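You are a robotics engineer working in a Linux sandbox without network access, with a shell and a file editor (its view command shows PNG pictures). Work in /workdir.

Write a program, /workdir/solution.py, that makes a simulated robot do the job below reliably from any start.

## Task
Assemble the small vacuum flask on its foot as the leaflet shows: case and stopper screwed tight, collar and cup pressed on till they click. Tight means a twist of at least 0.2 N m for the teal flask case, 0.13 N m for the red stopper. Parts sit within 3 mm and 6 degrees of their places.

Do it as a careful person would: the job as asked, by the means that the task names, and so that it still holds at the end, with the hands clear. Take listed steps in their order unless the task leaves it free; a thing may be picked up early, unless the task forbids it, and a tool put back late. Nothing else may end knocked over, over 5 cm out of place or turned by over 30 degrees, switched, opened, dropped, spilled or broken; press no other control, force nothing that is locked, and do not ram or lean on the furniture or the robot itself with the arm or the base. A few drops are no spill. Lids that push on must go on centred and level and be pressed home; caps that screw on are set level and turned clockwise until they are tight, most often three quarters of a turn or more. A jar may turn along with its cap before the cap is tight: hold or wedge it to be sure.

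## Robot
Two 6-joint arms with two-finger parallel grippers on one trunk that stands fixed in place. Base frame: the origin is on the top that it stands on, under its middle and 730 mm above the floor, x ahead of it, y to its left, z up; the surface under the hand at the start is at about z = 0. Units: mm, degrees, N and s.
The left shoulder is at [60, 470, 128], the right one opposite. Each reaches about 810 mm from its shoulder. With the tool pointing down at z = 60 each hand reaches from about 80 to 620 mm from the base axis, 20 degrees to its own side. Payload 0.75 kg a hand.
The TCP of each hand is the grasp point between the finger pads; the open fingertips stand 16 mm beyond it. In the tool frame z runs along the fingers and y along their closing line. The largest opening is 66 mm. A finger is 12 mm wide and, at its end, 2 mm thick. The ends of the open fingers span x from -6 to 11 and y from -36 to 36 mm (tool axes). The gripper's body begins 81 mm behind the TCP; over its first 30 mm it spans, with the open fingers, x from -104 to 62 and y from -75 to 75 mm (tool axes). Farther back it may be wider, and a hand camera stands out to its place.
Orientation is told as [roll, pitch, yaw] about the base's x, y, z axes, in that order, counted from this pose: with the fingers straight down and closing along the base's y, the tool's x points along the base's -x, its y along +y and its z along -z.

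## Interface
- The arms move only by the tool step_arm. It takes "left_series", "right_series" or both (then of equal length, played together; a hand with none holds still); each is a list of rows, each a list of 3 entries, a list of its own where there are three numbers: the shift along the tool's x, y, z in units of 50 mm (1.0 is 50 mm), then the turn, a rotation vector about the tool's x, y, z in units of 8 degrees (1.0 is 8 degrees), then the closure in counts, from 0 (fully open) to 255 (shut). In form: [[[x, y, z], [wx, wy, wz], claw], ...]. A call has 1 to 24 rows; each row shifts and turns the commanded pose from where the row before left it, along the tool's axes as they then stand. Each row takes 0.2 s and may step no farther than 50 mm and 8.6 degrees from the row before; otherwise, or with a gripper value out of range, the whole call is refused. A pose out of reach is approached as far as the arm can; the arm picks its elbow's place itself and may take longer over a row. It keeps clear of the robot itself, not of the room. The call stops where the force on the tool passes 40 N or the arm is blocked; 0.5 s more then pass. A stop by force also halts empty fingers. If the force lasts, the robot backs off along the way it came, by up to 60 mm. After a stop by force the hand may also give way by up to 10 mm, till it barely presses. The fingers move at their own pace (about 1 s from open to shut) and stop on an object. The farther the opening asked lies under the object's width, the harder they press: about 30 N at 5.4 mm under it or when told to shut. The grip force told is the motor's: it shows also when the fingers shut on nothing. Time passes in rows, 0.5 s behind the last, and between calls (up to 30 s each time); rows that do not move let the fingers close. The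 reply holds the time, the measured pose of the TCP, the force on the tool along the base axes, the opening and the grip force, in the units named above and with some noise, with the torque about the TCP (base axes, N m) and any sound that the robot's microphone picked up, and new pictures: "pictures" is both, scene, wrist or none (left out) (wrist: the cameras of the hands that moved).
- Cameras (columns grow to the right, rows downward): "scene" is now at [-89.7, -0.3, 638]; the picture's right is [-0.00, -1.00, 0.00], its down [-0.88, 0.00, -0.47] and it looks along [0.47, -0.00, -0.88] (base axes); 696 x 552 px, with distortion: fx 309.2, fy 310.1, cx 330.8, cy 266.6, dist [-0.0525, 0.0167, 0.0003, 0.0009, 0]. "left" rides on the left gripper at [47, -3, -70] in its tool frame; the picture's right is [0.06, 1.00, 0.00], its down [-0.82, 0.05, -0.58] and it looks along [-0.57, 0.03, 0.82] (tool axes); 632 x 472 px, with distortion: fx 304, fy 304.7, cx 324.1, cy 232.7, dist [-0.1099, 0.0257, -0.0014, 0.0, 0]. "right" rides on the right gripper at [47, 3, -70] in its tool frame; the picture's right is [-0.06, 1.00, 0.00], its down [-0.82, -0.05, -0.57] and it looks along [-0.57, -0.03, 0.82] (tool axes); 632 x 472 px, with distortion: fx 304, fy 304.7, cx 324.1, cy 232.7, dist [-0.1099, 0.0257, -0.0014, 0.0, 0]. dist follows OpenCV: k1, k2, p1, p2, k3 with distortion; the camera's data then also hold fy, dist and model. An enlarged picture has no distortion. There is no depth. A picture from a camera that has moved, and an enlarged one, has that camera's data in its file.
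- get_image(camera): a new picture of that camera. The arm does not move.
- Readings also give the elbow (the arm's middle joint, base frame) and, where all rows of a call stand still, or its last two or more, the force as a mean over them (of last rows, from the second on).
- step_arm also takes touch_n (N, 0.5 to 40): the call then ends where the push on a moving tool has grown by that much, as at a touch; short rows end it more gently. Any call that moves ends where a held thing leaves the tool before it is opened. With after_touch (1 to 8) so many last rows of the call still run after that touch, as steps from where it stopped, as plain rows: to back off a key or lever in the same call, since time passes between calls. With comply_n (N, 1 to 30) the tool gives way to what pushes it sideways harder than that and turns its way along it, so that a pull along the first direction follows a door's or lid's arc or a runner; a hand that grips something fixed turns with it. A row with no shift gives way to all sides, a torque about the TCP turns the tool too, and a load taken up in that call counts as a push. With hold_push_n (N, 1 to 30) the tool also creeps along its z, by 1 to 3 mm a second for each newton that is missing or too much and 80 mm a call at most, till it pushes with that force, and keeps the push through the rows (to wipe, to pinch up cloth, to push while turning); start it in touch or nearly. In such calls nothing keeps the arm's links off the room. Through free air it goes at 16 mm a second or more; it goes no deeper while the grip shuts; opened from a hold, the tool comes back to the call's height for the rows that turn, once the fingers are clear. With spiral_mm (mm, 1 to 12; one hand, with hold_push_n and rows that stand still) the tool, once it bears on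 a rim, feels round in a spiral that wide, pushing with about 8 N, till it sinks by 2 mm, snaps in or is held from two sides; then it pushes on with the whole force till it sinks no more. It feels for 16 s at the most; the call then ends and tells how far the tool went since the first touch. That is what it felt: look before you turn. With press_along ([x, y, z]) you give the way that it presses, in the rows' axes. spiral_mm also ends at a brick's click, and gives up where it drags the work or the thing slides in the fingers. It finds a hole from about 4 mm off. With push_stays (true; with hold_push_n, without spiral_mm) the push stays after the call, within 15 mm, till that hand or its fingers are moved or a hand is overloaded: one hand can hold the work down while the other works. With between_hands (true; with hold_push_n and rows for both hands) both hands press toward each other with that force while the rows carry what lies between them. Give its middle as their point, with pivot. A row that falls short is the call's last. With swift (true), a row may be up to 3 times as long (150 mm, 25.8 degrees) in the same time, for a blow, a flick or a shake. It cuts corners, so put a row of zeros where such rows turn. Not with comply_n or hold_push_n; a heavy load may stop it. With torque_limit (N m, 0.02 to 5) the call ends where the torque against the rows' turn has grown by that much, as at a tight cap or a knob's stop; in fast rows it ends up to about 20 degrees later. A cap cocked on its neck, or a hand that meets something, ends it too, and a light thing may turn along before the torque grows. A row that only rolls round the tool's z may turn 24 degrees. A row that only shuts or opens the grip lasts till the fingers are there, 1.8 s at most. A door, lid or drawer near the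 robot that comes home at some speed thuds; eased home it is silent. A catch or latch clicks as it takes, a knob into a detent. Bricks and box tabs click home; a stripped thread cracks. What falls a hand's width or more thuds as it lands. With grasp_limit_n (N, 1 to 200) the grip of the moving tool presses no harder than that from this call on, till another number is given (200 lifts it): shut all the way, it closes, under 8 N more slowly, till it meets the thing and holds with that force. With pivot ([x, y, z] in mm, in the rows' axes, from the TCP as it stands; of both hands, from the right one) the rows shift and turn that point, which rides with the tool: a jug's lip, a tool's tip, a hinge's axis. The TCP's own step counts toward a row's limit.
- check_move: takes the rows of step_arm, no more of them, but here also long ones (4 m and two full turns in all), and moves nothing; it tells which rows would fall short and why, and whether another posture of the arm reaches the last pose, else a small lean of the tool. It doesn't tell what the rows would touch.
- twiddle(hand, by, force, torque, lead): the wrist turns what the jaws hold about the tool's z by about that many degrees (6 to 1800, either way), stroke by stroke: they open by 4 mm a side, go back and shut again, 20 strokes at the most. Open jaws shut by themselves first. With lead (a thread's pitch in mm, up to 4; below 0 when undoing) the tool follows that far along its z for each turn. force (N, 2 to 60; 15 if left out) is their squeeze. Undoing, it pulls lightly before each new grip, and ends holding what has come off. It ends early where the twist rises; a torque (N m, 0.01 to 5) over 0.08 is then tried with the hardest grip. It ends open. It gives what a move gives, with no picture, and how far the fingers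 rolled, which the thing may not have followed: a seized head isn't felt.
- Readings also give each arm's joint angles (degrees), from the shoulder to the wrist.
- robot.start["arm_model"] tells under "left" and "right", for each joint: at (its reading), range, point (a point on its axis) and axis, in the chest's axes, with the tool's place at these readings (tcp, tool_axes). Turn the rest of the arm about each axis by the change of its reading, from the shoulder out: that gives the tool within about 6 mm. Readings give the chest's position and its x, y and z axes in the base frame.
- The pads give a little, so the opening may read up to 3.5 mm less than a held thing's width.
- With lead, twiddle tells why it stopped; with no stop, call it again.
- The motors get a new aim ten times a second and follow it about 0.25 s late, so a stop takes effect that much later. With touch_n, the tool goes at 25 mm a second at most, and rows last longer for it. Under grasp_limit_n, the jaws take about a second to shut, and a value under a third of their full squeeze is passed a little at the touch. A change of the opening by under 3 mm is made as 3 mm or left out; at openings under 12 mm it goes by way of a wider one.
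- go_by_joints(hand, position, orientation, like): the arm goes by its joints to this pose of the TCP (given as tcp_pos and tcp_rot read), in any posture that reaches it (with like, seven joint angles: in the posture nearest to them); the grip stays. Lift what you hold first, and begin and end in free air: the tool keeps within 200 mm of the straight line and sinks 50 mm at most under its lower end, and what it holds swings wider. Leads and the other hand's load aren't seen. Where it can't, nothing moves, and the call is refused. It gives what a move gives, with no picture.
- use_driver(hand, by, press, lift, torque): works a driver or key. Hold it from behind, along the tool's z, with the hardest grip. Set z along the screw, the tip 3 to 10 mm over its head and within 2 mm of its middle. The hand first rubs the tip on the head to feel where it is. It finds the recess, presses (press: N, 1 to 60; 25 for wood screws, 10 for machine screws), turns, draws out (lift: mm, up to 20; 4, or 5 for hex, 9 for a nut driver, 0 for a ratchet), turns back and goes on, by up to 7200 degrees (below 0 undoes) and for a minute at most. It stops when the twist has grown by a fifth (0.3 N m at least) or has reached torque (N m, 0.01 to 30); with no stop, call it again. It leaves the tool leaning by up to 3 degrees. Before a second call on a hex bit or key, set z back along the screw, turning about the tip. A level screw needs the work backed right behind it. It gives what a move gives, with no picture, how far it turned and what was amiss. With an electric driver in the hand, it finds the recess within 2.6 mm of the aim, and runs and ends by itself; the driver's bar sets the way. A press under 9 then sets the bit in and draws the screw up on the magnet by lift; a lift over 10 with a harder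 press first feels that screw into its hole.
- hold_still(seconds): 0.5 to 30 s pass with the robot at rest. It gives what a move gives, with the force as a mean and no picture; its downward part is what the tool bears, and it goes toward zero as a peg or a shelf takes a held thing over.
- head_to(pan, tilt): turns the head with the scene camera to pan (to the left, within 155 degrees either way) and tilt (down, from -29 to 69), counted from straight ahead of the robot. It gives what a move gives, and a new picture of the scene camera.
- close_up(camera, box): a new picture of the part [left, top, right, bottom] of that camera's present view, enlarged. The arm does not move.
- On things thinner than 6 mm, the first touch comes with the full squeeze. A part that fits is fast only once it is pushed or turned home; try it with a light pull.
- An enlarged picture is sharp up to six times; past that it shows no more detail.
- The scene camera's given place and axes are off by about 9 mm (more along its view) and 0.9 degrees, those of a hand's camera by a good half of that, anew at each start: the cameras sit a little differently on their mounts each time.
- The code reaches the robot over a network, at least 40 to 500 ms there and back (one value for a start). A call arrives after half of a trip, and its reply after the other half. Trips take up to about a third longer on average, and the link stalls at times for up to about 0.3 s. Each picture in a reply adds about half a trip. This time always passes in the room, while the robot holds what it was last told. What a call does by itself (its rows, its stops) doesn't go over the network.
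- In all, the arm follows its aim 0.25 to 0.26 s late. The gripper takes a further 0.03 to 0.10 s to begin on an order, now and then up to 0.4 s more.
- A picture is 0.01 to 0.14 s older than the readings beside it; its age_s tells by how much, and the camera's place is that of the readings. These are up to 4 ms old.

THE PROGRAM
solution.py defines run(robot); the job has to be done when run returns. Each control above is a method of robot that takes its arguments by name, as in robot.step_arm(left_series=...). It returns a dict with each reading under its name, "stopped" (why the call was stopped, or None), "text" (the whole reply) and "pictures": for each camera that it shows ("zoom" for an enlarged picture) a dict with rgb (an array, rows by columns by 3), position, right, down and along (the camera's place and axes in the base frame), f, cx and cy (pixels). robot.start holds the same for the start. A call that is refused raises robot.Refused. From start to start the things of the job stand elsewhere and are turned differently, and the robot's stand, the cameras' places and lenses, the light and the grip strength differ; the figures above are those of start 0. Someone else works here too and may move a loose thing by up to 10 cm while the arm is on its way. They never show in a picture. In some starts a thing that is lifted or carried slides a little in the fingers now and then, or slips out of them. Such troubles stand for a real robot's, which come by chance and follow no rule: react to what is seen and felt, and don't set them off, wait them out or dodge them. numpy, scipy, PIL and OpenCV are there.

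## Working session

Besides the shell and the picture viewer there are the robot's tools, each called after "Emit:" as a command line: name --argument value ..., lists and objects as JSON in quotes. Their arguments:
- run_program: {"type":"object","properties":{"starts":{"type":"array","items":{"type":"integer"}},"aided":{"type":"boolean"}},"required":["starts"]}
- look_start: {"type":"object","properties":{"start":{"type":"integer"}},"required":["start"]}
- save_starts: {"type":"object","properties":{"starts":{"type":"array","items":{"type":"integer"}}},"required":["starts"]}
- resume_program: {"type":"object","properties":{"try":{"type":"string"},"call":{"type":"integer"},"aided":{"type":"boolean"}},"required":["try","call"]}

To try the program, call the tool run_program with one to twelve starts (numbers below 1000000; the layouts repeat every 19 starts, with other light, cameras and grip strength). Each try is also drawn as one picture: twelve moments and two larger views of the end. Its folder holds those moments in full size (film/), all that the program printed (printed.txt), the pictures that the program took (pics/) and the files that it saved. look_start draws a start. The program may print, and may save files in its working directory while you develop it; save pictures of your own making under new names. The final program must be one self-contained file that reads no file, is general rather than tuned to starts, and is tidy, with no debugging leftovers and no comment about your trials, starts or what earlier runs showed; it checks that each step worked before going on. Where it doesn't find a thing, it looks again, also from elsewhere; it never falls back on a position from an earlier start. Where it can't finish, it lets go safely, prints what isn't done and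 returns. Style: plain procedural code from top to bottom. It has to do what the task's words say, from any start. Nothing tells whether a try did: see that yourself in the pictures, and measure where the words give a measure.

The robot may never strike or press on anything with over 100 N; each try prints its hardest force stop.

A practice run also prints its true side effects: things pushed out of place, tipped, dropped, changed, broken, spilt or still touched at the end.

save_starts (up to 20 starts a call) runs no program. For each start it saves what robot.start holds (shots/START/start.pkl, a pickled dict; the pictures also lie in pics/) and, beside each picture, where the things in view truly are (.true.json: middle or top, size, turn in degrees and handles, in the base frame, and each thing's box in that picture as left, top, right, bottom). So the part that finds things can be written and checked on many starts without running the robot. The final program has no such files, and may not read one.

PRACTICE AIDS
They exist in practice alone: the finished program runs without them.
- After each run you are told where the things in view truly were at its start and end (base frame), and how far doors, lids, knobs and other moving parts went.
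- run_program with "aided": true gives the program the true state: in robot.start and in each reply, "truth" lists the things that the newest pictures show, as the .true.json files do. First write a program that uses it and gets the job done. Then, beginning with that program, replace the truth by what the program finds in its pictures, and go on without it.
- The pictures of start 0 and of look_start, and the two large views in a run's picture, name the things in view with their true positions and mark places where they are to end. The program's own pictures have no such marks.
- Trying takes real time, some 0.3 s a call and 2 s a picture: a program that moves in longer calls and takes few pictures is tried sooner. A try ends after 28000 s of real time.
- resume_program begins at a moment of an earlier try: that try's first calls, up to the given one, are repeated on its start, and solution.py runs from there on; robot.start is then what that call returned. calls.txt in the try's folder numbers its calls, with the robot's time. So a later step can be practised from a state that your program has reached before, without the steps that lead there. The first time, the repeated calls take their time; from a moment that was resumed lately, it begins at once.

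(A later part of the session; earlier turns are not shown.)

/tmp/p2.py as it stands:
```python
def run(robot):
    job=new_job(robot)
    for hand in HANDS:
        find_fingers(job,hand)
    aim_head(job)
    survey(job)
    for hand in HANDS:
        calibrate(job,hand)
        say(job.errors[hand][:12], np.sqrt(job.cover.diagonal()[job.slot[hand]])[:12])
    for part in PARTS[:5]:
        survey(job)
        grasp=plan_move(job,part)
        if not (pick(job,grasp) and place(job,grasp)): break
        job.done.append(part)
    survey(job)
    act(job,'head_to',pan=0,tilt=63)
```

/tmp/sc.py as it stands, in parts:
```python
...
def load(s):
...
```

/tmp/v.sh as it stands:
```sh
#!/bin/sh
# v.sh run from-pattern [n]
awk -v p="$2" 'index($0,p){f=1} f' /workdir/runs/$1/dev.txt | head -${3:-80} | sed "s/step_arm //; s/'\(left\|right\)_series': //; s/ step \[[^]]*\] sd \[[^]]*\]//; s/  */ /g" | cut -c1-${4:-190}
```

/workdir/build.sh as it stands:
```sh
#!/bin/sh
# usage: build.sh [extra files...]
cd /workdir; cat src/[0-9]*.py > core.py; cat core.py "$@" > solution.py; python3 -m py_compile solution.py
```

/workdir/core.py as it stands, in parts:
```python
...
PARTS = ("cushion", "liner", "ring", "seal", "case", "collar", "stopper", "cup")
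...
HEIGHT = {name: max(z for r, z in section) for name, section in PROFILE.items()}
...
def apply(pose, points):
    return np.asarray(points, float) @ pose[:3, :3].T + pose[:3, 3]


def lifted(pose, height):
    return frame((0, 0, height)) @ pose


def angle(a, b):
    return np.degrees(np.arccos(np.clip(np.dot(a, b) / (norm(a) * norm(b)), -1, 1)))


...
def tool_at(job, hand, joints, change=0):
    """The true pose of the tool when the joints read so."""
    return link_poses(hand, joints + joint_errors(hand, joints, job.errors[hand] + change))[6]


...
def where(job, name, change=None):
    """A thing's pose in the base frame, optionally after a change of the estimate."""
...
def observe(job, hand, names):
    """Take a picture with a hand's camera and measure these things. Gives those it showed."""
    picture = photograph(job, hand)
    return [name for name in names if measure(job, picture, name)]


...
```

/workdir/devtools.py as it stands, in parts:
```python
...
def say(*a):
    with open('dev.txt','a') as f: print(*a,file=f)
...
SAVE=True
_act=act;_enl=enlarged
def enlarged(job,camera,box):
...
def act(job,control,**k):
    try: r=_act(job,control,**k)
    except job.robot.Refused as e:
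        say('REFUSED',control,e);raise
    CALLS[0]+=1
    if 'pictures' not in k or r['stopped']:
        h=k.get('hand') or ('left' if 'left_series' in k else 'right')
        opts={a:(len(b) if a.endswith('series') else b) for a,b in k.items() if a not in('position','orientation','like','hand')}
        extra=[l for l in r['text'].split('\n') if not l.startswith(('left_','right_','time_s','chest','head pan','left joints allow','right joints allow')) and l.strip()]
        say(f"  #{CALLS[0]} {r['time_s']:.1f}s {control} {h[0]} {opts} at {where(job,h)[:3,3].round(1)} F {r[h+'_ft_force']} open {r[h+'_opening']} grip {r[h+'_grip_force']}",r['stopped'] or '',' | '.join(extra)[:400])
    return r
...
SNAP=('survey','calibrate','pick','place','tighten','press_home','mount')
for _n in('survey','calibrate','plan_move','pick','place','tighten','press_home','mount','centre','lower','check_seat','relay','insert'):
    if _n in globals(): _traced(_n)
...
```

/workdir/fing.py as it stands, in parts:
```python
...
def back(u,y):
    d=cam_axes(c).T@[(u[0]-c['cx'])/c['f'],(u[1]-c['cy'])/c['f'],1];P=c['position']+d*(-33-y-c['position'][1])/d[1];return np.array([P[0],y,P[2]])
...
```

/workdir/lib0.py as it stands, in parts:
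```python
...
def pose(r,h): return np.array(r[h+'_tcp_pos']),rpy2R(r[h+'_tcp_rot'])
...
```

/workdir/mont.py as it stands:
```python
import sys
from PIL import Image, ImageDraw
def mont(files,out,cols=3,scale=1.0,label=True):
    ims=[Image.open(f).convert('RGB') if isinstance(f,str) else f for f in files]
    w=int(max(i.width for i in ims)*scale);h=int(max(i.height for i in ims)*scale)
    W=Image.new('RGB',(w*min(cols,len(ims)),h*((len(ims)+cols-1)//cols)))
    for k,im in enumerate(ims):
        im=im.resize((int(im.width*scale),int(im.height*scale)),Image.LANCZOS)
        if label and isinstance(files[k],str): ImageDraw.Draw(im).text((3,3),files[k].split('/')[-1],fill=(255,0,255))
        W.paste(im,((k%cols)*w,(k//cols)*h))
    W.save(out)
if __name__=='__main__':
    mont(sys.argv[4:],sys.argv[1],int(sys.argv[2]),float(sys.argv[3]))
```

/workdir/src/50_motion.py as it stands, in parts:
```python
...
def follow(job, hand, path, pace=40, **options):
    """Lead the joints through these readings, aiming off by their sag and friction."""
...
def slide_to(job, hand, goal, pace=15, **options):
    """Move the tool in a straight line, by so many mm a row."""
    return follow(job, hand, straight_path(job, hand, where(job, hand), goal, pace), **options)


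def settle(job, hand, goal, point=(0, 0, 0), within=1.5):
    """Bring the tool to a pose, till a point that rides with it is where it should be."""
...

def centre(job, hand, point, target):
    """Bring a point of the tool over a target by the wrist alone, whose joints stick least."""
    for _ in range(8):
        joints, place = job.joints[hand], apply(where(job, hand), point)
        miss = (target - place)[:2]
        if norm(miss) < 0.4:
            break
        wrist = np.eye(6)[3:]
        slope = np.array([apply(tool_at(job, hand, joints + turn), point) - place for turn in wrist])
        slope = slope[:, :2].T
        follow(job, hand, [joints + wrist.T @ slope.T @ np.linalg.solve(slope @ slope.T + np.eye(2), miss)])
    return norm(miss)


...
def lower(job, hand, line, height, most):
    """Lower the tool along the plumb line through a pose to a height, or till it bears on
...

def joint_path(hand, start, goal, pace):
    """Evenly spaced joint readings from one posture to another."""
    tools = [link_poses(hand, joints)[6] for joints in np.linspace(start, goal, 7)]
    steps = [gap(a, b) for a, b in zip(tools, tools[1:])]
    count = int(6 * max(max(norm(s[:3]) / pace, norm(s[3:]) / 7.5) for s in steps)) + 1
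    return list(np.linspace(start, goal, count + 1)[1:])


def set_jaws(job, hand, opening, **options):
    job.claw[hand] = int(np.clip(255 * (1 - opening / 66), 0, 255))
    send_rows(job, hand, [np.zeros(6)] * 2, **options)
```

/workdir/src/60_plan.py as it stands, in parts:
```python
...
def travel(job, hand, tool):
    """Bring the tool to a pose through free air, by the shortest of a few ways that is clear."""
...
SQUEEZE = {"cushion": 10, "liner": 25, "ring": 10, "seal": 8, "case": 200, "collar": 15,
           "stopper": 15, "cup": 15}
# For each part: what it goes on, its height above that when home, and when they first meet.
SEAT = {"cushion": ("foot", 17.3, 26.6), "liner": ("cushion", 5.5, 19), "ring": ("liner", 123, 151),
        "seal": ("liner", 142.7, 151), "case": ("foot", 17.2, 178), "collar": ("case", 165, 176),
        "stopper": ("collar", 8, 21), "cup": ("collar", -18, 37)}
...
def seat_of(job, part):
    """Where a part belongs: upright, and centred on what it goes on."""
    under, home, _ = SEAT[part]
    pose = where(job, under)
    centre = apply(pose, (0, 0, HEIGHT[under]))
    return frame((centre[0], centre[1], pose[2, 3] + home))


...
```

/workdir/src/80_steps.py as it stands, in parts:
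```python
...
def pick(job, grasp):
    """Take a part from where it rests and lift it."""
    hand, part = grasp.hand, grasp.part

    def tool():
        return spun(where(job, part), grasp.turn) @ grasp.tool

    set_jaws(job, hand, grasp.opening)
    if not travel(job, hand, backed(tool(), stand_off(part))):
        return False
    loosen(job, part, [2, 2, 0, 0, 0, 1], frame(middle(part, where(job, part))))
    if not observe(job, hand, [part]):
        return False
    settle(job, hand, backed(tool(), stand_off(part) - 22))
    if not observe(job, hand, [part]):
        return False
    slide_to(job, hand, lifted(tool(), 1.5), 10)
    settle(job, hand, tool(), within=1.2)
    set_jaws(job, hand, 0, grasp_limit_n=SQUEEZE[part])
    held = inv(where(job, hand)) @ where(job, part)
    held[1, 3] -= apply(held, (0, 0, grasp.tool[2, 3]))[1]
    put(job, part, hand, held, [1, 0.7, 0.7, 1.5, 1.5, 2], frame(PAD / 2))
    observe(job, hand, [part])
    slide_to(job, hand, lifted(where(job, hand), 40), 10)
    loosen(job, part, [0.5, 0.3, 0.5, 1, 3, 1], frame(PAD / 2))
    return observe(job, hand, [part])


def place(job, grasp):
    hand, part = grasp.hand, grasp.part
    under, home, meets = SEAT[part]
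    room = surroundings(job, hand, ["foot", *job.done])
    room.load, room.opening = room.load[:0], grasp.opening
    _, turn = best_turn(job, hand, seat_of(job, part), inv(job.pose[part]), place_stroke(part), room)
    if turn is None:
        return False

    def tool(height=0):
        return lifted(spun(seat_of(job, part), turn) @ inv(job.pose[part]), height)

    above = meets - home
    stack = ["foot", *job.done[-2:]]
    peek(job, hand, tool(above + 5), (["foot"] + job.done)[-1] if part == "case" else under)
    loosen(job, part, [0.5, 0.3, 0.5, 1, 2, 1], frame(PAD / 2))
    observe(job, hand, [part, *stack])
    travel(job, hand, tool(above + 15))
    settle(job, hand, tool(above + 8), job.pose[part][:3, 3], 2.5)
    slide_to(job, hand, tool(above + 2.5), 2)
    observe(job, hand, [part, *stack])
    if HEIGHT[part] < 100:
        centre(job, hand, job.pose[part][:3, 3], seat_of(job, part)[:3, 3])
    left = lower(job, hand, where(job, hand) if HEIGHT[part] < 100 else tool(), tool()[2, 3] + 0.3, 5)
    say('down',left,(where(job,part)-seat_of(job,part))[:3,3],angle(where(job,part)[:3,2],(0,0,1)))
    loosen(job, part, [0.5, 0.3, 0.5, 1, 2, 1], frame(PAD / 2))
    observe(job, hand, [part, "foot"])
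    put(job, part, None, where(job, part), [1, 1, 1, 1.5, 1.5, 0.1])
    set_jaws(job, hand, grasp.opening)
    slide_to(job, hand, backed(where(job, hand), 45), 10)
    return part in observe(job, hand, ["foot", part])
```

```bash
cd /workdir && python3 -c "
import pickle,numpy as np
np.set_printoptions(precision=2,suppress=True,linewidth=200,formatter={'float':lambda x:'%5.2f'%x})
D=pickle.load(open('runs/017_start5/D.pkl','rb'));last=None
for tag,q,dq,got,da,dp,F in D:
    if tag!=last: print(tag,q,'want',dq[1:5]);last=tag
    if tag[0]=='w': print('  ',dq[int(tag[1])].round(2),'aim',da[int(tag[1])].round(2),'got',got[:5],'dp',dp)
    else: print('   aim',da[[1,2,4]],'got',got[:5],'dp',dp)
" | head -128
```

```text
sh1 [65.32 40.43 49.18  0.15 80.29  0.29] want [ 0.27  0.00  0.00  0.00]
   aim [ 0.52 -0.00  0.00] got [ 0.02  0.60  0.51  0.03 -0.31] dp [-0.60  0.60 -8.80]
   aim [ 0.60 -0.00  0.00] got [-0.00  0.09  0.33  0.00 -0.31] dp [ 0.00  0.10 -2.60]
   aim [ 0.27  0.00  0.00] got [ 0.15  0.18  0.29 -0.21 -0.28] dp [-0.80 -0.20 -3.40]
   aim [ 0.27  0.00  0.00] got [ 0.02  0.55 -0.26  0.29  0.21] dp [-1.10 -0.50 -4.10]
   aim [ 0.28  0.00  0.00] got [-0.02  0.25  0.10 -0.10  0.05] dp [ 0.20  0.80 -3.10]
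   aim [ 0.27  0.00  0.00] got [ 0.03  0.01 -0.01 -0.11 -0.01] dp [ 0.10  0.00 -0.10]
   aim [ 0.27  0.00  0.00] got [-0.03  0.30  0.02  0.11 -0.11] dp [ 0.00 -0.20 -3.00]
   aim [ 0.27  0.00  0.00] got [ 0.01  0.38 -0.18 -0.10  0.20] dp [ 0.10  0.30 -2.90]
v1 [65.26 40.10 50.05 -0.35 80.06  0.32] want [ 0.00  0.47 -0.00 -0.47]
   aim [ 0.05  0.46 -0.47] got [-0.02 -0.01  0.31  0.00 -0.40] dp [ 0.30 -0.20 -1.50]
   aim [ 0.08  0.45 -0.46] got [ 0.02 -0.14  0.82 -0.00 -0.78] dp [-0.20  0.10 -2.90]
   aim [ 0.14  0.44 -0.46] got [ 0.00 -0.02  0.38 -0.02 -0.56] dp [ 0.30 -0.50 -1.70]
   aim [ 0.18  0.44 -0.50] got [ 0.01 -0.01  0.66 -0.00 -0.66] dp [-0.10  0.10 -3.40]
   aim [ 0.24  0.47 -0.65] got [ 0.01 -0.03  0.35 -0.00 -0.42] dp [ 0.00 -0.20 -1.50]
   aim [ 0.27  0.42 -0.45] got [-0.13 -0.03  0.59  0.33 -0.56] dp [ 0.10  0.30 -2.80]
   aim [ 0.33  0.50 -0.52] got [-0.00 -0.01  0.47 -0.02 -0.45] dp [ 0.00  0.20 -2.30]
   aim [ 0.37  0.46 -0.45] got [ 0.01 -0.04  1.22 -0.00 -1.18] dp [-0.30  0.50 -6.00]
v5 [65.33 39.92 50.32 -0.16 80.06  0.35] want [ 0.01  0.47 -0.00 -0.47]
   aim [ 0.01  0.55 -0.52] got [ 0.02 -0.10  0.45 -0.00 -0.45] dp [-0.20 -0.10 -1.40]
   aim [ 0.01  0.46 -0.47] got [ 0.01  0.09  0.40  0.02 -0.39] dp [-0.20  0.00 -3.00]
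   aim [ 0.02  0.45 -0.46] got [ 0.01  0.06  0.74 -0.00 -0.60] dp [-0.30  0.50 -4.60]
   aim [ 0.03  0.65 -0.50] got [ 0.02  0.07  0.51 -0.00 -0.48] dp [-0.30  0.10 -3.40]
   aim [ 0.07  0.50 -0.48] got [ 0.00 -0.08  0.82 -0.00 -0.75] dp [-0.20  0.40 -3.60]
   aim [ 0.04  0.81 -0.74] got [ 0.03  0.09  0.78 -0.00 -0.57] dp [-0.70  0.80 -5.10]
   aim [ 0.05  0.76 -0.56] got [-0.03  0.00  0.62  0.11 -0.52] dp [-0.30  0.50 -3.30]
   aim [ 0.06  0.60 -0.51] got [-0.03  0.09  0.91  0.01 -0.80] dp [-0.10  0.90 -5.70]
v10 [65.15 40.09 50.53  0.26 79.58  0.20] want [ 0.01  0.46  0.00 -0.47]
   aim [ 0.09  0.57 -0.55] got [-0.02 -0.29  1.01  0.00 -0.92] dp [ 0.00  0.40 -2.40]
   aim [ 0.16  0.99 -0.90] got [-0.02 -0.24  1.17 -0.10 -0.82] dp [-0.10  1.40 -3.90]
   aim [ 0.25  1.15 -0.82] got [-0.03 -0.06  1.26  0.01 -0.99] dp [-0.30  1.20 -6.10]
   aim [ 0.36  1.23 -0.89] got [ 0.03 -0.02  1.15 -0.11 -0.83] dp [-0.60  1.40 -6.00]
   aim [ 0.46  1.13 -0.88] got [-0.01  0.02  1.06  0.19 -0.68] dp [-1.30  1.40 -5.90]
   aim [ 0.53  1.04 -0.71] got [-0.02 -0.04  1.44 -0.08 -1.10] dp [-0.40  2.00 -7.30]
   aim [ 0.08  1.28 -0.86] got [-0.01  0.05  0.76  0.00 -0.71] dp [-0.20  0.70 -4.50]
   aim [ 0.09  0.89 -0.85] got [ 0.00  0.13  0.91 -0.01 -0.64] dp [-0.70  1.60 -6.10]
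w3 [65.08 39.63 59.29  0.17 72.88  0.23] want [ 0.00  0.00  0.15  0.00]
   0.15 aim 0.35 got [ 0.00  0.01  0.02  0.00 -0.03] dp [ 0.00  0.00 -0.20]
   0.15 aim 0.15 got [-0.03 -0.07  0.14  0.41 -0.08] dp [-1.10 -0.20 -0.10]
   0.15 aim 0.3 got [-0.02  0.04 -0.04  0.11 -0.01] dp [-0.10 -0.20 -0.20]
   0.15 aim 0.15 got [ 0.04  0.05  0.02  0.29 -0.08] dp [-1.20 -0.70 -0.60]
   -0.15 aim -0.35 got [-0.02  0.01  0.15  0.00 -0.06] dp [ 0.00  0.50 -0.90]
   -0.15 aim -0.15 got [-0.00 -0.01  0.08  0.00 -0.07] dp [ 0.00  0.10 -0.30]
   -0.15 aim -0.15 got [ 0.01  0.14 -0.48 -0.51  0.44] dp [ 1.60  0.30  1.10]
   -0.15 aim -0.31 got [-0.01  0.01 -0.01  0.00 -0.01] dp [ 0.10  0.00 -0.10]
   0.3 aim 0.7 got [-0.00 -0.01  0.03  0.11 -0.02] dp [-0.30 -0.10 -0.10]
   -0.3 aim -0.7 got [ 0.00 -0.10  0.14 -0.40 -0.13] dp [ 1.20  0.60  0.30]
   0.3 aim 0.55 got [-0.02  0.10 -0.11  0.41  0.02] dp [-0.90 -0.80 -0.30]
   -0.3 aim -0.59 got [ 0.02  0.03 -0.01 -0.11 -0.01] dp [ 0.20  0.00 -0.20]
w4 [65.05 39.84 59.22  0.47 72.84  0.20] want [ 0.00  0.00  0.00  0.15]
   0.15 aim 0.24 got [-0.02 -0.01  0.01 -0.40  0.10] dp [ 1.20  1.00  0.00]
   0.15 aim 0.15 got [ 0.00  0.00  0.00  0.00  0.00] dp [ 0.00  0.00  0.00]
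   0.15 aim 0.15 got [ 0.01  0.03 -0.02 -0.00  0.09] dp [-0.20  0.20 -0.20]
   0.15 aim 0.15 got [-0.00  0.07 -0.11  0.00  0.14] dp [ 0.00  0.10 -0.10]
   -0.15 aim -0.37 got [-0.01 -0.03 -0.03  0.00  0.16] dp [-0.10  0.40  0.40]
   -0.15 aim -0.32 got [ 0.01  0.12 -0.28  0.10 -0.04] dp [ 0.10 -1.30  0.40]
   -0.15 aim -0.15 got [ 0.00  0.03 -0.03 -0.00  0.00] dp [ 0.00 -0.10 -0.10]
   -0.15 aim -0.15 got [-0.01  0.01 -0.01  0.00 -0.01] dp [ 0.10  0.00 -0.10]
   0.3 aim 0.74 got [-0.01  0.06  0.16  0.09 -0.02] dp [-0.50  0.50 -1.50]
   -0.3 aim -0.67 got [ 0.01 -0.09  0.17 -0.09 -0.38] dp [ 0.50 -0.50  0.10]
   0.3 aim 0.66 got [-0.03 -0.03  0.12  0.00  0.21] dp [-0.30  1.20 -0.50]
   -0.3 aim -0.74 got [ 0.01  0.04 -0.04 -0.00 -0.30] dp [ 0.40 -1.10  0.00]
still [65.02 40.02 59.19  0.18 72.79  0.16] want [ 0.00  0.00  0.00  0.00]
   aim [ 0.00 -0.00  0.00] got [ 0.00  0.03 -0.00 -0.00 -0.03] dp [ 0.00 -0.10 -0.30]
   aim [-0.00  0.00 -0.00] got [-0.01  0.04 -0.04  0.00 -0.01] dp [ 0.10 -0.10 -0.20]
   aim [-0.00  0.00 -0.00] got [-0.00  0.06 -0.10  0.00  0.04] dp [ 0.10 -0.20  0.00]
sh1 [66.01  4.10 92.99  2.33 52.79 -5.13] want [ 0.27  0.00  0.00  0.00]
   aim [ 1.42  0.00  0.00] got [-0.01 -0.05  0.24  0.02 -0.28] dp [ 0.00  0.10 -0.70]
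   aim [ 0.27  0.00  0.00] got [ 0.07  0.20  0.12 -0.07 -0.03] dp [-0.40 -0.10 -2.50]
   aim [ 0.27  0.00  0.00] got [-0.02  0.29 -0.01  0.11  0.03] dp [ 0.00 -0.40 -2.40]
   aim [ 0.27  0.00  0.00] got [ 0.01  0.40  0.12  0.27  0.01] dp [-0.70 -0.40 -4.10]
   aim [ 0.27  0.00  0.00] got [-0.02  0.06  0.03 -0.20  0.09] dp [ 0.50  0.60 -0.90]
   aim [ 0.27  0.00  0.00] got [ 0.05  0.47 -0.02  0.32 -0.03] dp [-0.90 -1.20 -3.70]
   aim [ 0.27  0.00  0.00] got [-0.02  0.18  0.03 -0.21  0.07] dp [ 0.60  0.40 -1.90]
   aim [ 0.27  0.00  0.00] got [ 0.06  0.06 -0.04 -0.16 -0.03] dp [ 0.10 -0.30 -0.20]
v1 [65.49  4.37 92.78  3.07 52.98 -5.76] want [ 0.06  0.40  0.02 -0.46]
   aim [ 0.39  0.40 -0.46] got [ 0.03 -0.01  0.50 -0.26 -0.41] dp [ 0.20  0.80 -2.70]
   aim [ 0.41  0.40 -0.46] got [ 0.00 -0.05  0.57 -0.13 -0.83] dp [ 0.50 -0.10 -2.10]
   aim [ 0.44  0.56 -0.70] got [-0.00 -0.02  0.57  0.21 -0.53] dp [-0.70  0.30 -2.80]
   aim [ 0.47  0.56 -0.53] got [ 0.06 -0.01  0.60 -0.20 -0.71] dp [ 0.00  0.20 -2.90]
   aim [ 0.20  0.60 -0.71] got [ 0.02  0.06  0.35  0.05 -0.31] dp [-0.40  0.20 -2.40]
   aim [ 0.08  0.38 -0.46] got [ 0.01  0.01  0.43  0.02 -0.54] dp [-0.10  0.00 -2.10]
   aim [ 0.08  0.39 -0.46] got [-0.03  0.01  0.45  0.04 -0.46] dp [ 0.00  0.40 -2.40]
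   aim [ 0.09  0.44 -0.46] got [ 0.01 -0.01  0.54  0.02 -0.53] dp [-0.30  0.50 -2.70]
v5 [65.92  4.32 93.03  2.67 52.95 -5.15] want [ 0.06  0.40  0.02 -0.46]
   aim [ 0.40  0.60 -0.72] got [-0.03 -0.03  0.36  0.12 -0.52] dp [ 0.10 -0.20 -1.30]
   aim [ 0.41  0.40 -0.52] got [ 0.05 -0.07  0.64  0.19 -0.66] dp [-1.00  0.10 -2.70]
   aim [ 0.44  0.59 -0.66] got [ 0.07 -0.02  0.67 -0.28 -0.57] dp [-0.10  0.90 -3.50]
   aim [ 0.33  0.66 -0.57] got [-0.06  0.07  0.47  0.18 -0.44] dp [-0.10  0.40 -3.10]
   aim [ 0.08  0.47 -0.46] got [-0.02 -0.01  0.77  0.03 -0.66] dp [-0.30  1.00 -4.10]
   aim [ 0.08  0.77 -0.63] got [ 0.01  0.06  0.92  0.05 -1.07] dp [-0.20  0.30 -4.90]
   aim [ 0.09  0.91 -0.90] got [ 0.01 -0.03  0.52  0.11 -0.18] dp [-1.00  1.30 -3.00]
   aim [ 0.09  0.52 -0.46] got [-0.06  0.05  0.54  0.20 -0.58] dp [-0.10  0.40 -3.10]
v10 [65.68  4.30 92.87  2.60 53.22 -5.57] want [ 0.06  0.40  0.02 -0.46]
   aim [ 0.39  0.51 -0.46] got [ 0.02 -0.08  0.72 -0.05 -0.65] dp [-0.30  0.80 -3.20]
   aim [ 0.42  0.72 -0.51] got [-0.02  0.00  0.38  0.21 -0.37] dp [-0.50  0.10 -2.00]
   aim [ 0.44  0.39 -0.46] got [-0.02  0.02  0.33 -0.00 -0.65] dp [ 0.50 -0.60 -1.30]
   aim [ 0.35  0.39 -0.55] got [ 0.05 -0.04  0.76 -0.12 -0.83] dp [-0.20  0.40 -3.50]
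   aim [ 0.08  0.67 -0.83] got [ 0.03  0.18  0.03  0.09 -0.00] dp [-0.40 -0.30 -1.70]
   aim [ 0.08  0.38 -0.45] got [ 0.01  0.07  0.22  0.04 -0.08] dp [-0.40  0.40 -1.90]
   aim [ 0.08  0.37 -0.45] got [-0.03  0.13  0.26  0.06 -0.60] dp [ 0.50 -0.80 -1.90]
   aim [ 0.12  0.37 -0.45] got [-0.03  0.17  0.41  0.04 -0.57] dp [ 0.30 -0.20 -3.20]
w3 [65.70  4.74 95.99  2.88 49.48 -5.86] want [ 0.00  0.00  0.15  0.00]
   0.15 aim 0.24 got [-0.00  0.01  0.44  0.08 -0.34] dp [-0.40  0.60 -2.50]
   0.15 aim 0.15 got [ 0.01  0.03 -0.04 -0.02  0.10] dp [-0.10  0.10 -0.20]
   0.15 aim 0.15 got [ 0.07  0.01  0.04 -0.04 -0.06] dp [-0.40 -0.20 -0.30]
   0.15 aim 0.15 got [ 0.00 -0.03  0.06  0.55 -0.20] dp [-1.20 -0.90  0.20]
   -0.15 aim -0.35 got [-0.02  0.05 -0.06 -0.00  0.11] dp [ 0.10  0.10 -0.20]
   -0.15 aim -0.23 got [-0.05  0.01  0.03 -0.50 -0.07] dp [ 1.60  0.60 -0.20]
   -0.15 aim -0.35 got [ 0.05 -0.00  0.02 -0.17 -0.03] dp [ 0.00  0.00 -0.10]
   -0.15 aim -0.31 got [-0.02  0.01 -0.01 -0.46  0.06] dp [ 1.20  0.70 -0.20]
   0.3 aim 0.39 got [ 0.00  0.00  0.00  0.00  0.00] dp [ 0.00  0.00  0.00]
   -0.3 aim -0.7 got [ 0.01  0.05 -0.04 -0.53 -0.06] dp [ 1.40  0.20 -0.10]
   0.3 aim 0.3 got [-0.01 -0.05  0.08  0.34  0.00] dp [-0.90  0.00 -0.10]
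   -0.3 aim -0.7 got [-0.04  0.08 -0.05 -0.52  0.02] dp [ 1.60  0.50 -0.40]
w4 [65.71  4.92 96.47  1.61 49.01 -5.83] want [ 0.00  0.00  0.00  0.15]
   0.15 aim 0.37 got [-0.02 -0.04  0.02 -0.29  0.30] dp [ 0.40  1.30 -0.30]
   0.15 aim 0.37 got [ 0.05  0.06 -0.11  0.23  0.58] dp [-1.50  0.70 -0.70]
   0.15 aim 0.37 got [ 0.02 -0.04  0.11 -0.01 -0.07] dp [-0.20  0.20 -0.30]
   0.15 aim 0.37 got [-0.01  0.03 -0.01 -0.30  0.26] dp [ 0.50  1.00 -0.60]
   -0.15 aim -0.37 got [ 0.03 -0.02  0.04 -0.05  0.27] dp [-0.50  0.90 -0.60]
   -0.15 aim -0.15 got [-0.03  0.07 -0.09  0.25 -0.26] dp [ 0.10 -1.30  0.50]
   -0.15 aim -0.15 got [-0.01  0.01  0.00  0.01 -0.02] dp [ 0.10  0.00 -0.10]
   -0.15 aim -0.15 got [-0.02 -0.04  0.09  0.03 -0.14] dp [ 0.10  0.00  0.00]
   0.3 aim 0.74 got [-0.03  0.05  0.06  0.12  0.10] dp [-0.30  0.40 -1.00]
   -0.3 aim -0.59 got [ 0.02 -0.03  0.09 -0.21 -0.09] dp [ 0.30  0.30 -0.30]
   0.3 aim 0.74 got [ 0.00  0.00  0.00  0.00  0.00] dp [ 0.00  0.00  0.00]
   -0.3 aim -0.74 got [ 0.00 -0.00  0.03  0.08 -0.12] dp [-0.10 -0.30  0.00]
```

```bash
cd /workdir && python3 - <<'EOF'
p='/workdir/src/50_motion.py';s=open(p).read()
a=s.index('def centre');b=s.index('def joint_path')
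s=s[:a]+'''def centre(job, hand, point, target, within):
    """Bring a point of the tool over a target by the wrist alone, whose joints stick least."""
    for _ in range(12):
        joints, place = job.joints[hand], apply(where(job, hand), point)
        miss = (target - place)[:2]
        if norm(miss) < within:
            break
        wrist = np.eye(6)[3:]
        slope = np.array([apply(tool_at(job, hand, joints + turn), point) - place for turn in wrist])
        turns = slope[:, :2] @ np.linalg.solve(slope[:, :2].T @ slope[:, :2] + np.eye(2), miss)
        follow(job, hand, [joints + turns @ wrist])
    return norm(miss)


def push(job, hand):
    """How hard the tool is pushed upward."""
    return job.reply[hand + "_ft_force"][2]


def sink(job, hand, depth):
    """Move straight down from where the tool is, so that no joint turns back."""
    return slide_to(job, hand, lifted(where(job, hand), -depth), 6)


'''+s[b:]
open(p,'w').write(s)
p='/workdir/src/60_plan.py';s=open(p).read()
s=s.replace('"ring": ("liner", 123, 151)','"ring": ("liner", 122.5, 151)')
open(p,'w').write(s)
p='/workdir/src/80_steps.py';s=open(p).read()
a=s.index('    travel(job, hand, tool(above + 15))');b=s.index("    say('down'")
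s=s[:a]+'''    tip = job.pose[part][:3, 3]
    travel(job, hand, tool(above + 20))
    settle(job, hand, tool(above + 13), tip, 2.5)
    lower(job, hand, part, above + 5, 1.2)
    observe(job, hand, [part, *stack])
    lower(job, hand, part, above + 1.5, 0.8)
    centre(job, hand, job.pose[part][:3, 3], seat_of(job, part)[:3, 3], 0.4 if HEIGHT[part] < 100 else 1)
    left = lower(job, hand, part, 0.5, 1.2)
'''+s[b:]
s=s.replace('''def place(job''','''def lower(job, hand, part, height, within):
    """Lower a held part over its seat to this height above it, or till it bears on something."""
    free, seat = min(push(job, hand), 2), seat_of(job, part)[:3, 3]
    for _ in range(40):
        left = where(job, part)[2, 3] - seat[2] - height
        if left < 0.7 or push(job, hand) > free + 5:
            break
        centre(job, hand, job.pose[part][:3, 3], seat, within)
        left = where(job, part)[2, 3] - seat[2] - height
        sink(job, hand, min(left, np.clip(left / 4, 3, 12)))
    return where(job, part)[2, 3] - seat[2]


def place(job''')
s=s.replace("set_jaws(job, hand, 0, grasp_limit_n=SQUEEZE[part])",'set_jaws(job, hand, 36.3 if part == "seal" else 0, grasp_limit_n=SQUEEZE[part])')
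open(p,'w').write(s)
p='/workdir/devtools.py';s=open(p).read()
s=s.replace("'centre','lower',","'lower',")
s=s.replace('''at {where(job,h)[:3,3].round(1)} F''','''at {held_at(job,h)} F''')
s=s.replace("_act=act;",'''def held_at(job,h):
    for n in PARTS:
        if job.parent.get(n)==h and 'foot' in job.pose and norm(where(job,n)[:2,3]-where(job,'foot')[:2,3])<15 and SEAT[n][0] in job.pose:
            return f"seat+{(where(job,n)-seat_of(job,n))[:3,3].round(1)} {angle(where(job,n)[:3,2],(0,0,1)):.1f}deg"
    return where(job,h)[:3,3].round(1)
_act=act;''')
open(p,'w').write(s)
EOF
./build.sh devtools.py /tmp/p2.py
```

```text
(no output)
```

Emit:
run_program --starts '[0,5]' --aided true

```text
start 0: the program ran to its end; ended at 146 s after 57 calls; force stops 0; side effects: none; picture: runs/018_start0/film.png
truly, at the start (base frame, mm): black liner cushion middle [226.0, 178.0, 10.0], turned -175.0 degrees; silvered glass liner middle [260.0, 303.0, 24.0], turned 67.0 degrees; orange shoulder ring middle [93.0, 129.0, 7.0], turned -72.0 degrees; white mouth seal middle [108.0, 38.0, 6.0], turned -49.0 degrees; teal flask case middle [379.0, -123.0, 24.0], turned -6.0 degrees; cream pouring collar middle [251.0, -195.0, 11.0], turned -10.0 degrees; red stopper middle [420.0, 24.0, 15.0], turned -72.0 degrees; cream cup middle [272.0, -320.0, 29.0], turned -162.0 degrees; flask foot middle [250.0, 30.0, 16.0], turned -90.0 degrees; flask leaflet middle [575.0, -8.0, 133.0], turned -89.0 degrees
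truly, at the end (base frame, mm): black liner cushion middle [161.0, 142.0, 10.0], turned 178.0 degrees; silvered glass liner middle [260.0, 303.0, 24.0], turned 67.0 degrees; orange shoulder ring middle [93.0, 129.0, 7.0], turned -72.0 degrees; white mouth seal middle [108.0, 38.0, 6.0], turned -49.0 degrees; teal flask case middle [379.0, -123.0, 24.0], turned -6.0 degrees; cream pouring collar middle [251.0, -195.0, 11.0], turned -10.0 degrees; red stopper middle [420.0, 24.0, 15.0], turned -72.0 degrees; cream cup middle [272.0, -320.0, 29.0], turned -162.0 degrees; burnt flower die middle [220.0, 640.0, 16.0], turned -90.0 degrees; silver foil guide middle [260.0, 820.0, 40.0], turned -90.0 degrees; new flower die middle [260.0, 820.0, 32.0], turned -90.0 degrees; black die frame middle [260.0, 820.0, 29.0], turned -90.0 degrees

start 5: the program ran to its end; ended at 182 s after 91 calls; force stops 0; side effects: none; picture: runs/018_start5/film.png
truly, at the start (base frame, mm): black liner cushion middle [256.0, 46.0, 10.0], turned 38.0 degrees; silvered glass liner middle [442.0, -144.0, 24.0], turned -32.0 degrees; orange shoulder ring middle [193.0, -39.0, 7.0], turned 72.0 degrees; white mouth seal middle [465.0, 63.0, 6.0], turned 116.0 degrees; teal flask case middle [387.0, -471.0, 24.0], turned 74.0 degrees; cream pouring collar middle [156.0, -300.0, 11.0], turned -68.0 degrees; red stopper middle [399.0, -2.0, 15.0], turned -15.0 degrees; cream cup middle [322.0, -206.0, 29.0], turned 7.0 degrees; flask foot middle [300.0, -70.0, 16.0], turned -90.0 degrees; flask leaflet middle [623.0, -55.0, 133.0], turned -90.0 degrees
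truly, at the end (base frame, mm): black liner cushion middle [300.0, -70.0, 30.0], turned 36.0 degrees; silvered glass liner middle [442.0, -144.0, 24.0], turned -32.0 degrees; orange shoulder ring middle [193.0, -39.0, 7.0], turned 72.0 degrees; white mouth seal middle [465.0, 63.0, 6.0], turned 116.0 degrees; teal flask case middle [387.0, -471.0, 24.0], turned 74.0 degrees; cream pouring collar middle [156.0, -300.0, 11.0], turned -68.0 degrees; red stopper middle [399.0, -2.0, 15.0], turned -15.0 degrees; cream cup middle [322.0, -206.0, 29.0], turned 7.0 degrees; burnt flower die middle [270.0, 540.0, 16.0], turned -90.0 degrees; silver foil guide middle [310.0, 720.0, 40.0], turned -90.0 degrees; new flower die middle [310.0, 720.0, 32.0], turned -90.0 degrees; black die frame middle [310.0, 720.0, 29.0], turned -90.0 degrees
```

```bash
cd /workdir && /tmp/v.sh 018_start0 "> pick" 8;  /tmp/v.sh 018_start5 "> pick" 60; python3 mont.py /tmp/a.png 3 0.5 $(ls runs/018_start5/m*cushion.jpg | tail -6)
```

```text
> pick
 #49 134.4s l {2} at [253.5 467.4 285.9] F [-0.3, 0.4, 0.0] open 59.8 grip 0.0 
 #50 137.8s l {13} at [218.1 195.3 73.7] F [0.5, -0.9, 2.2] open 59.8 grip 0.0 
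 015@51 left cushion share 0.02 n 319 surprise 1.9 est-true [63.67 49.06 -0.2 ] tilt 0.1/0
< pick False cpu 0.1
> survey
 #52 142.6s l {14} at [249.8 469.1 279.5] F [-0.4, 0.3, -2.4] open 59.8 grip 0.1 
< survey [] cpu 0.6
> pick
 #48 123.9s l {2} at [247.9 469.2 278.9] F [0.5, 0.3, 0.8] open 60.1 grip 0.0 
 #49 128.3s l {18} at [259.6 50.2 73.4] F [-0.7, 2.7, 0.2] open 60.1 grip 0.1 
 015@50 left cushion share 0.81 n 320 surprise 1.7 est-true [ 2.92 -2.69 1.05] tilt 0.1/0
 #51 131.0s l {3} at [257.9 44.5 49.6] F [0.1, -0.3, 1.4] open 60.1 grip 0.0 
 016@52 left cushion share 0.84 n 317 surprise 1.3 est-true [ 3.09 -2.6 0.29] tilt 0.1/0
 #53 133.5s l {2} at [259.8 42.6 31.2] F [0.8, -0.5, 1.3] open 60.1 grip 0.1 
 #54 134.5s l {1} at [259.5 42.5 29.1] F [0.4, -0.2, 0.3] open 60.1 grip 0.0 
 #55 137.2s l {2, 'grasp_limit_n': 10} at [258.4 42.9 27.2] F [0.5, 0.3, 4.1] open 36.9 grip 9.4 
 017@56 left cushion share 0.75 n 258 surprise 1.1 est-true [ 2.69 -3.41 -1.42] tilt 0.3/0
 #57 140.3s l {5} at [259.3 43.4 63.7] F [-0.8, -0.2, -1.3] open 36.9 grip 9.3 
 018@58 left cushion share 0.75 n 255 surprise 1.1 est-true [ 2.58 -3.33 -0.81] tilt 0.9/0
< pick ['cushion'] cpu 0.5
> place
 #59 143.7s l {6} at seat+[ 1.1 1.6 30.7] 0.3deg F [-3.4, 5.3, -2.0] open 36.9 grip 8.4 
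 019@60 left cushion share 0.77 n 257 surprise 0.6 est-true [ 2. -3.24 -0.01] tilt 0.5/1
 020@60 left foot share 0.74 n 269 surprise 1.5 est-true [ 1.59 -2.38 -2.42] tilt 0.2/0
 #61 146.1s l {1} at seat+[ 1.5 -0.3 28.8] 0.2deg F [-1.9, 5.8, -0.7] open 36.9 grip 9.0 
 #62 147.1s l {1} at seat+[-1. 0.5 17.5] 0.5deg F [3.0, -6.4, -0.5] open 36.9 grip 8.8 
 #63 148.1s l {1} at seat+[-0.1 -0.3 21.7] 0.2deg F [2.8, -5.1, -0.2] open 36.9 grip 9.0 
> lower left cushion 14.3 1.2
 #64 149.2s l {1} at seat+[ 0.5 0.5 19.5] 0.4deg F [3.0, -5.2, 0.7] open 36.9 grip 9.2 
 #65 150.3s l {1} at seat+[ 0. 1.3 13. ] 0.3deg F [2.8, -3.3, 0.0] open 36.9 grip 9.1 
< lower 12.962391630190051 cpu 0.0
 021@66 left cushion share 0.78 n 257 surprise 0.4 est-true [ 1.87 -4. -0.38] tilt 0.3/1
 022@66 left foot share 0.77 n 253 surprise 1.1 est-true [ 1.85 -2.81 -2.27] tilt 0.1/0
> lower left cushion 10.8 0.8
 #67 152.6s l {1} at seat+[ 0.4 0. 13.3] 0.5deg F [0.4, -0.4, -0.7] open 36.9 grip 8.9 
 #68 153.6s l {1} at seat+[-0.2 -0.4 9.8] 0.6deg F [0.0, -2.8, 1.7] open 36.9 grip 9.1 
< lower 9.807730485277915 cpu 0.0
 #69 154.6s l {1} at seat+[-0.4 0.1 9.9] 0.4deg F [-1.4, 3.4, -1.4] open 36.9 grip 8.8 
 #70 155.6s l {1} at seat+[-0.4 0.1 9.9] 0.4deg F [-0.9, 3.0, -1.2] open 36.9 grip 8.9 
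 #71 156.6s l {1} at seat+[ 1. 0.3 10.1] 0.7deg F [-2.1, 4.8, -1.4] open 36.9 grip 8.4 
 #72 157.6s l {1} at seat+[ 0.1 -1.1 10.7] 0.7deg F [-1.0, 2.2, 0.6] open 36.9 grip 8.9 
 #73 158.6s l {1} at seat+[-0.5 0.9 10.2] 0.3deg F [-2.2, 4.2, -1.6] open 36.9 grip 9.3 
 #74 159.6s l {1} at seat+[-0.6 0.9 10.3] 0.3deg F [0.1, 1.7, 0.1] open 36.9 grip 9.6 
 #75 160.7s l {1} at seat+[ 0.5 0.3 10.4] 0.6deg F [-0.5, 2.2, -0.2] open 36.9 grip 8.8 
 #76 161.7s l {1} at seat+[ 0.5 -0. 10.4] 0.7deg F [0.8, -1.1, 1.3] open 36.9 grip 8.5 
 #77 162.7s l {1} at seat+[ 0.5 0. 10.3] 0.6deg F [-0.1, -0.4, 0.2] open 36.9 grip 9.2 
 #78 163.7s l {1} at seat+[-1.5 -0.5 9.7] 0.4deg F [1.5, -2.4, 0.7] open 36.9 grip 9.2 
 #79 164.9s l {1} at seat+[-0.2 0.1 9.3] 0.4deg F [-1.3, 2.4, -0.7] open 36.9 grip 9.2 
> lower left cushion 0.5 1.2
 #80 165.9s l {1} at seat+[0. 0.5 6.3] 0.6deg F [0.5, -1.4, 3.3] open 36.9 grip 8.5 
 #81 166.9s l {1} at seat+[ 0.6 -0.7 3.1] 0.9deg F [1.6, -3.4, 4.5] open 36.9 grip 9.1 
< lower 3.069424696210344 cpu 0.0
down 3.069424696210344 [ 0.63 -0.66 3.07] 0.872329035733055
 023@82 left cushion share 0.46 n 237 surprise 2.2 est-true [ 2.23 -4.73 -0.77] tilt 3.1/9
 024@82 left foot share 0.68 n 250 surprise 1.2 est-true [ 1.75 -3.93 -2.51] tilt 0.1/0
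 #83 169.9s l {2} at [300.9 -71.7 45.8] F [0.2, 0.1, 0.7] open 59.8 grip 0.1 
 #84 171.8s l {5} at [299.2 -65.4 88.9] F [0.2, -0.3, -2.6] open 59.8 grip 0.0 
 025@85 left foot share 0.81 n 352 surprise 0.5 est-true [ 1.73 -2.95 -2.75] tilt 0.1/0
 026@85 left cushion share 0.33 n 296 surprise 2.0 est-true [ 2.39 -3.75 -1.52] tilt 2.1/10
< place False cpu 0.8
> survey
 #86 178.5s l {23} at [251.6 469.5 280. ] F [1.3, -0.5, 0.9] open 59.8 grip 0.1 
< survey [] cpu 0.4
 #91 182.0s head_to r {'pan': 0, 'tilt': 63} at [ 247.5 -470.3 277.6] F [-0.5, 0.4, 1.2] open 66.0 grip 0.1 
```

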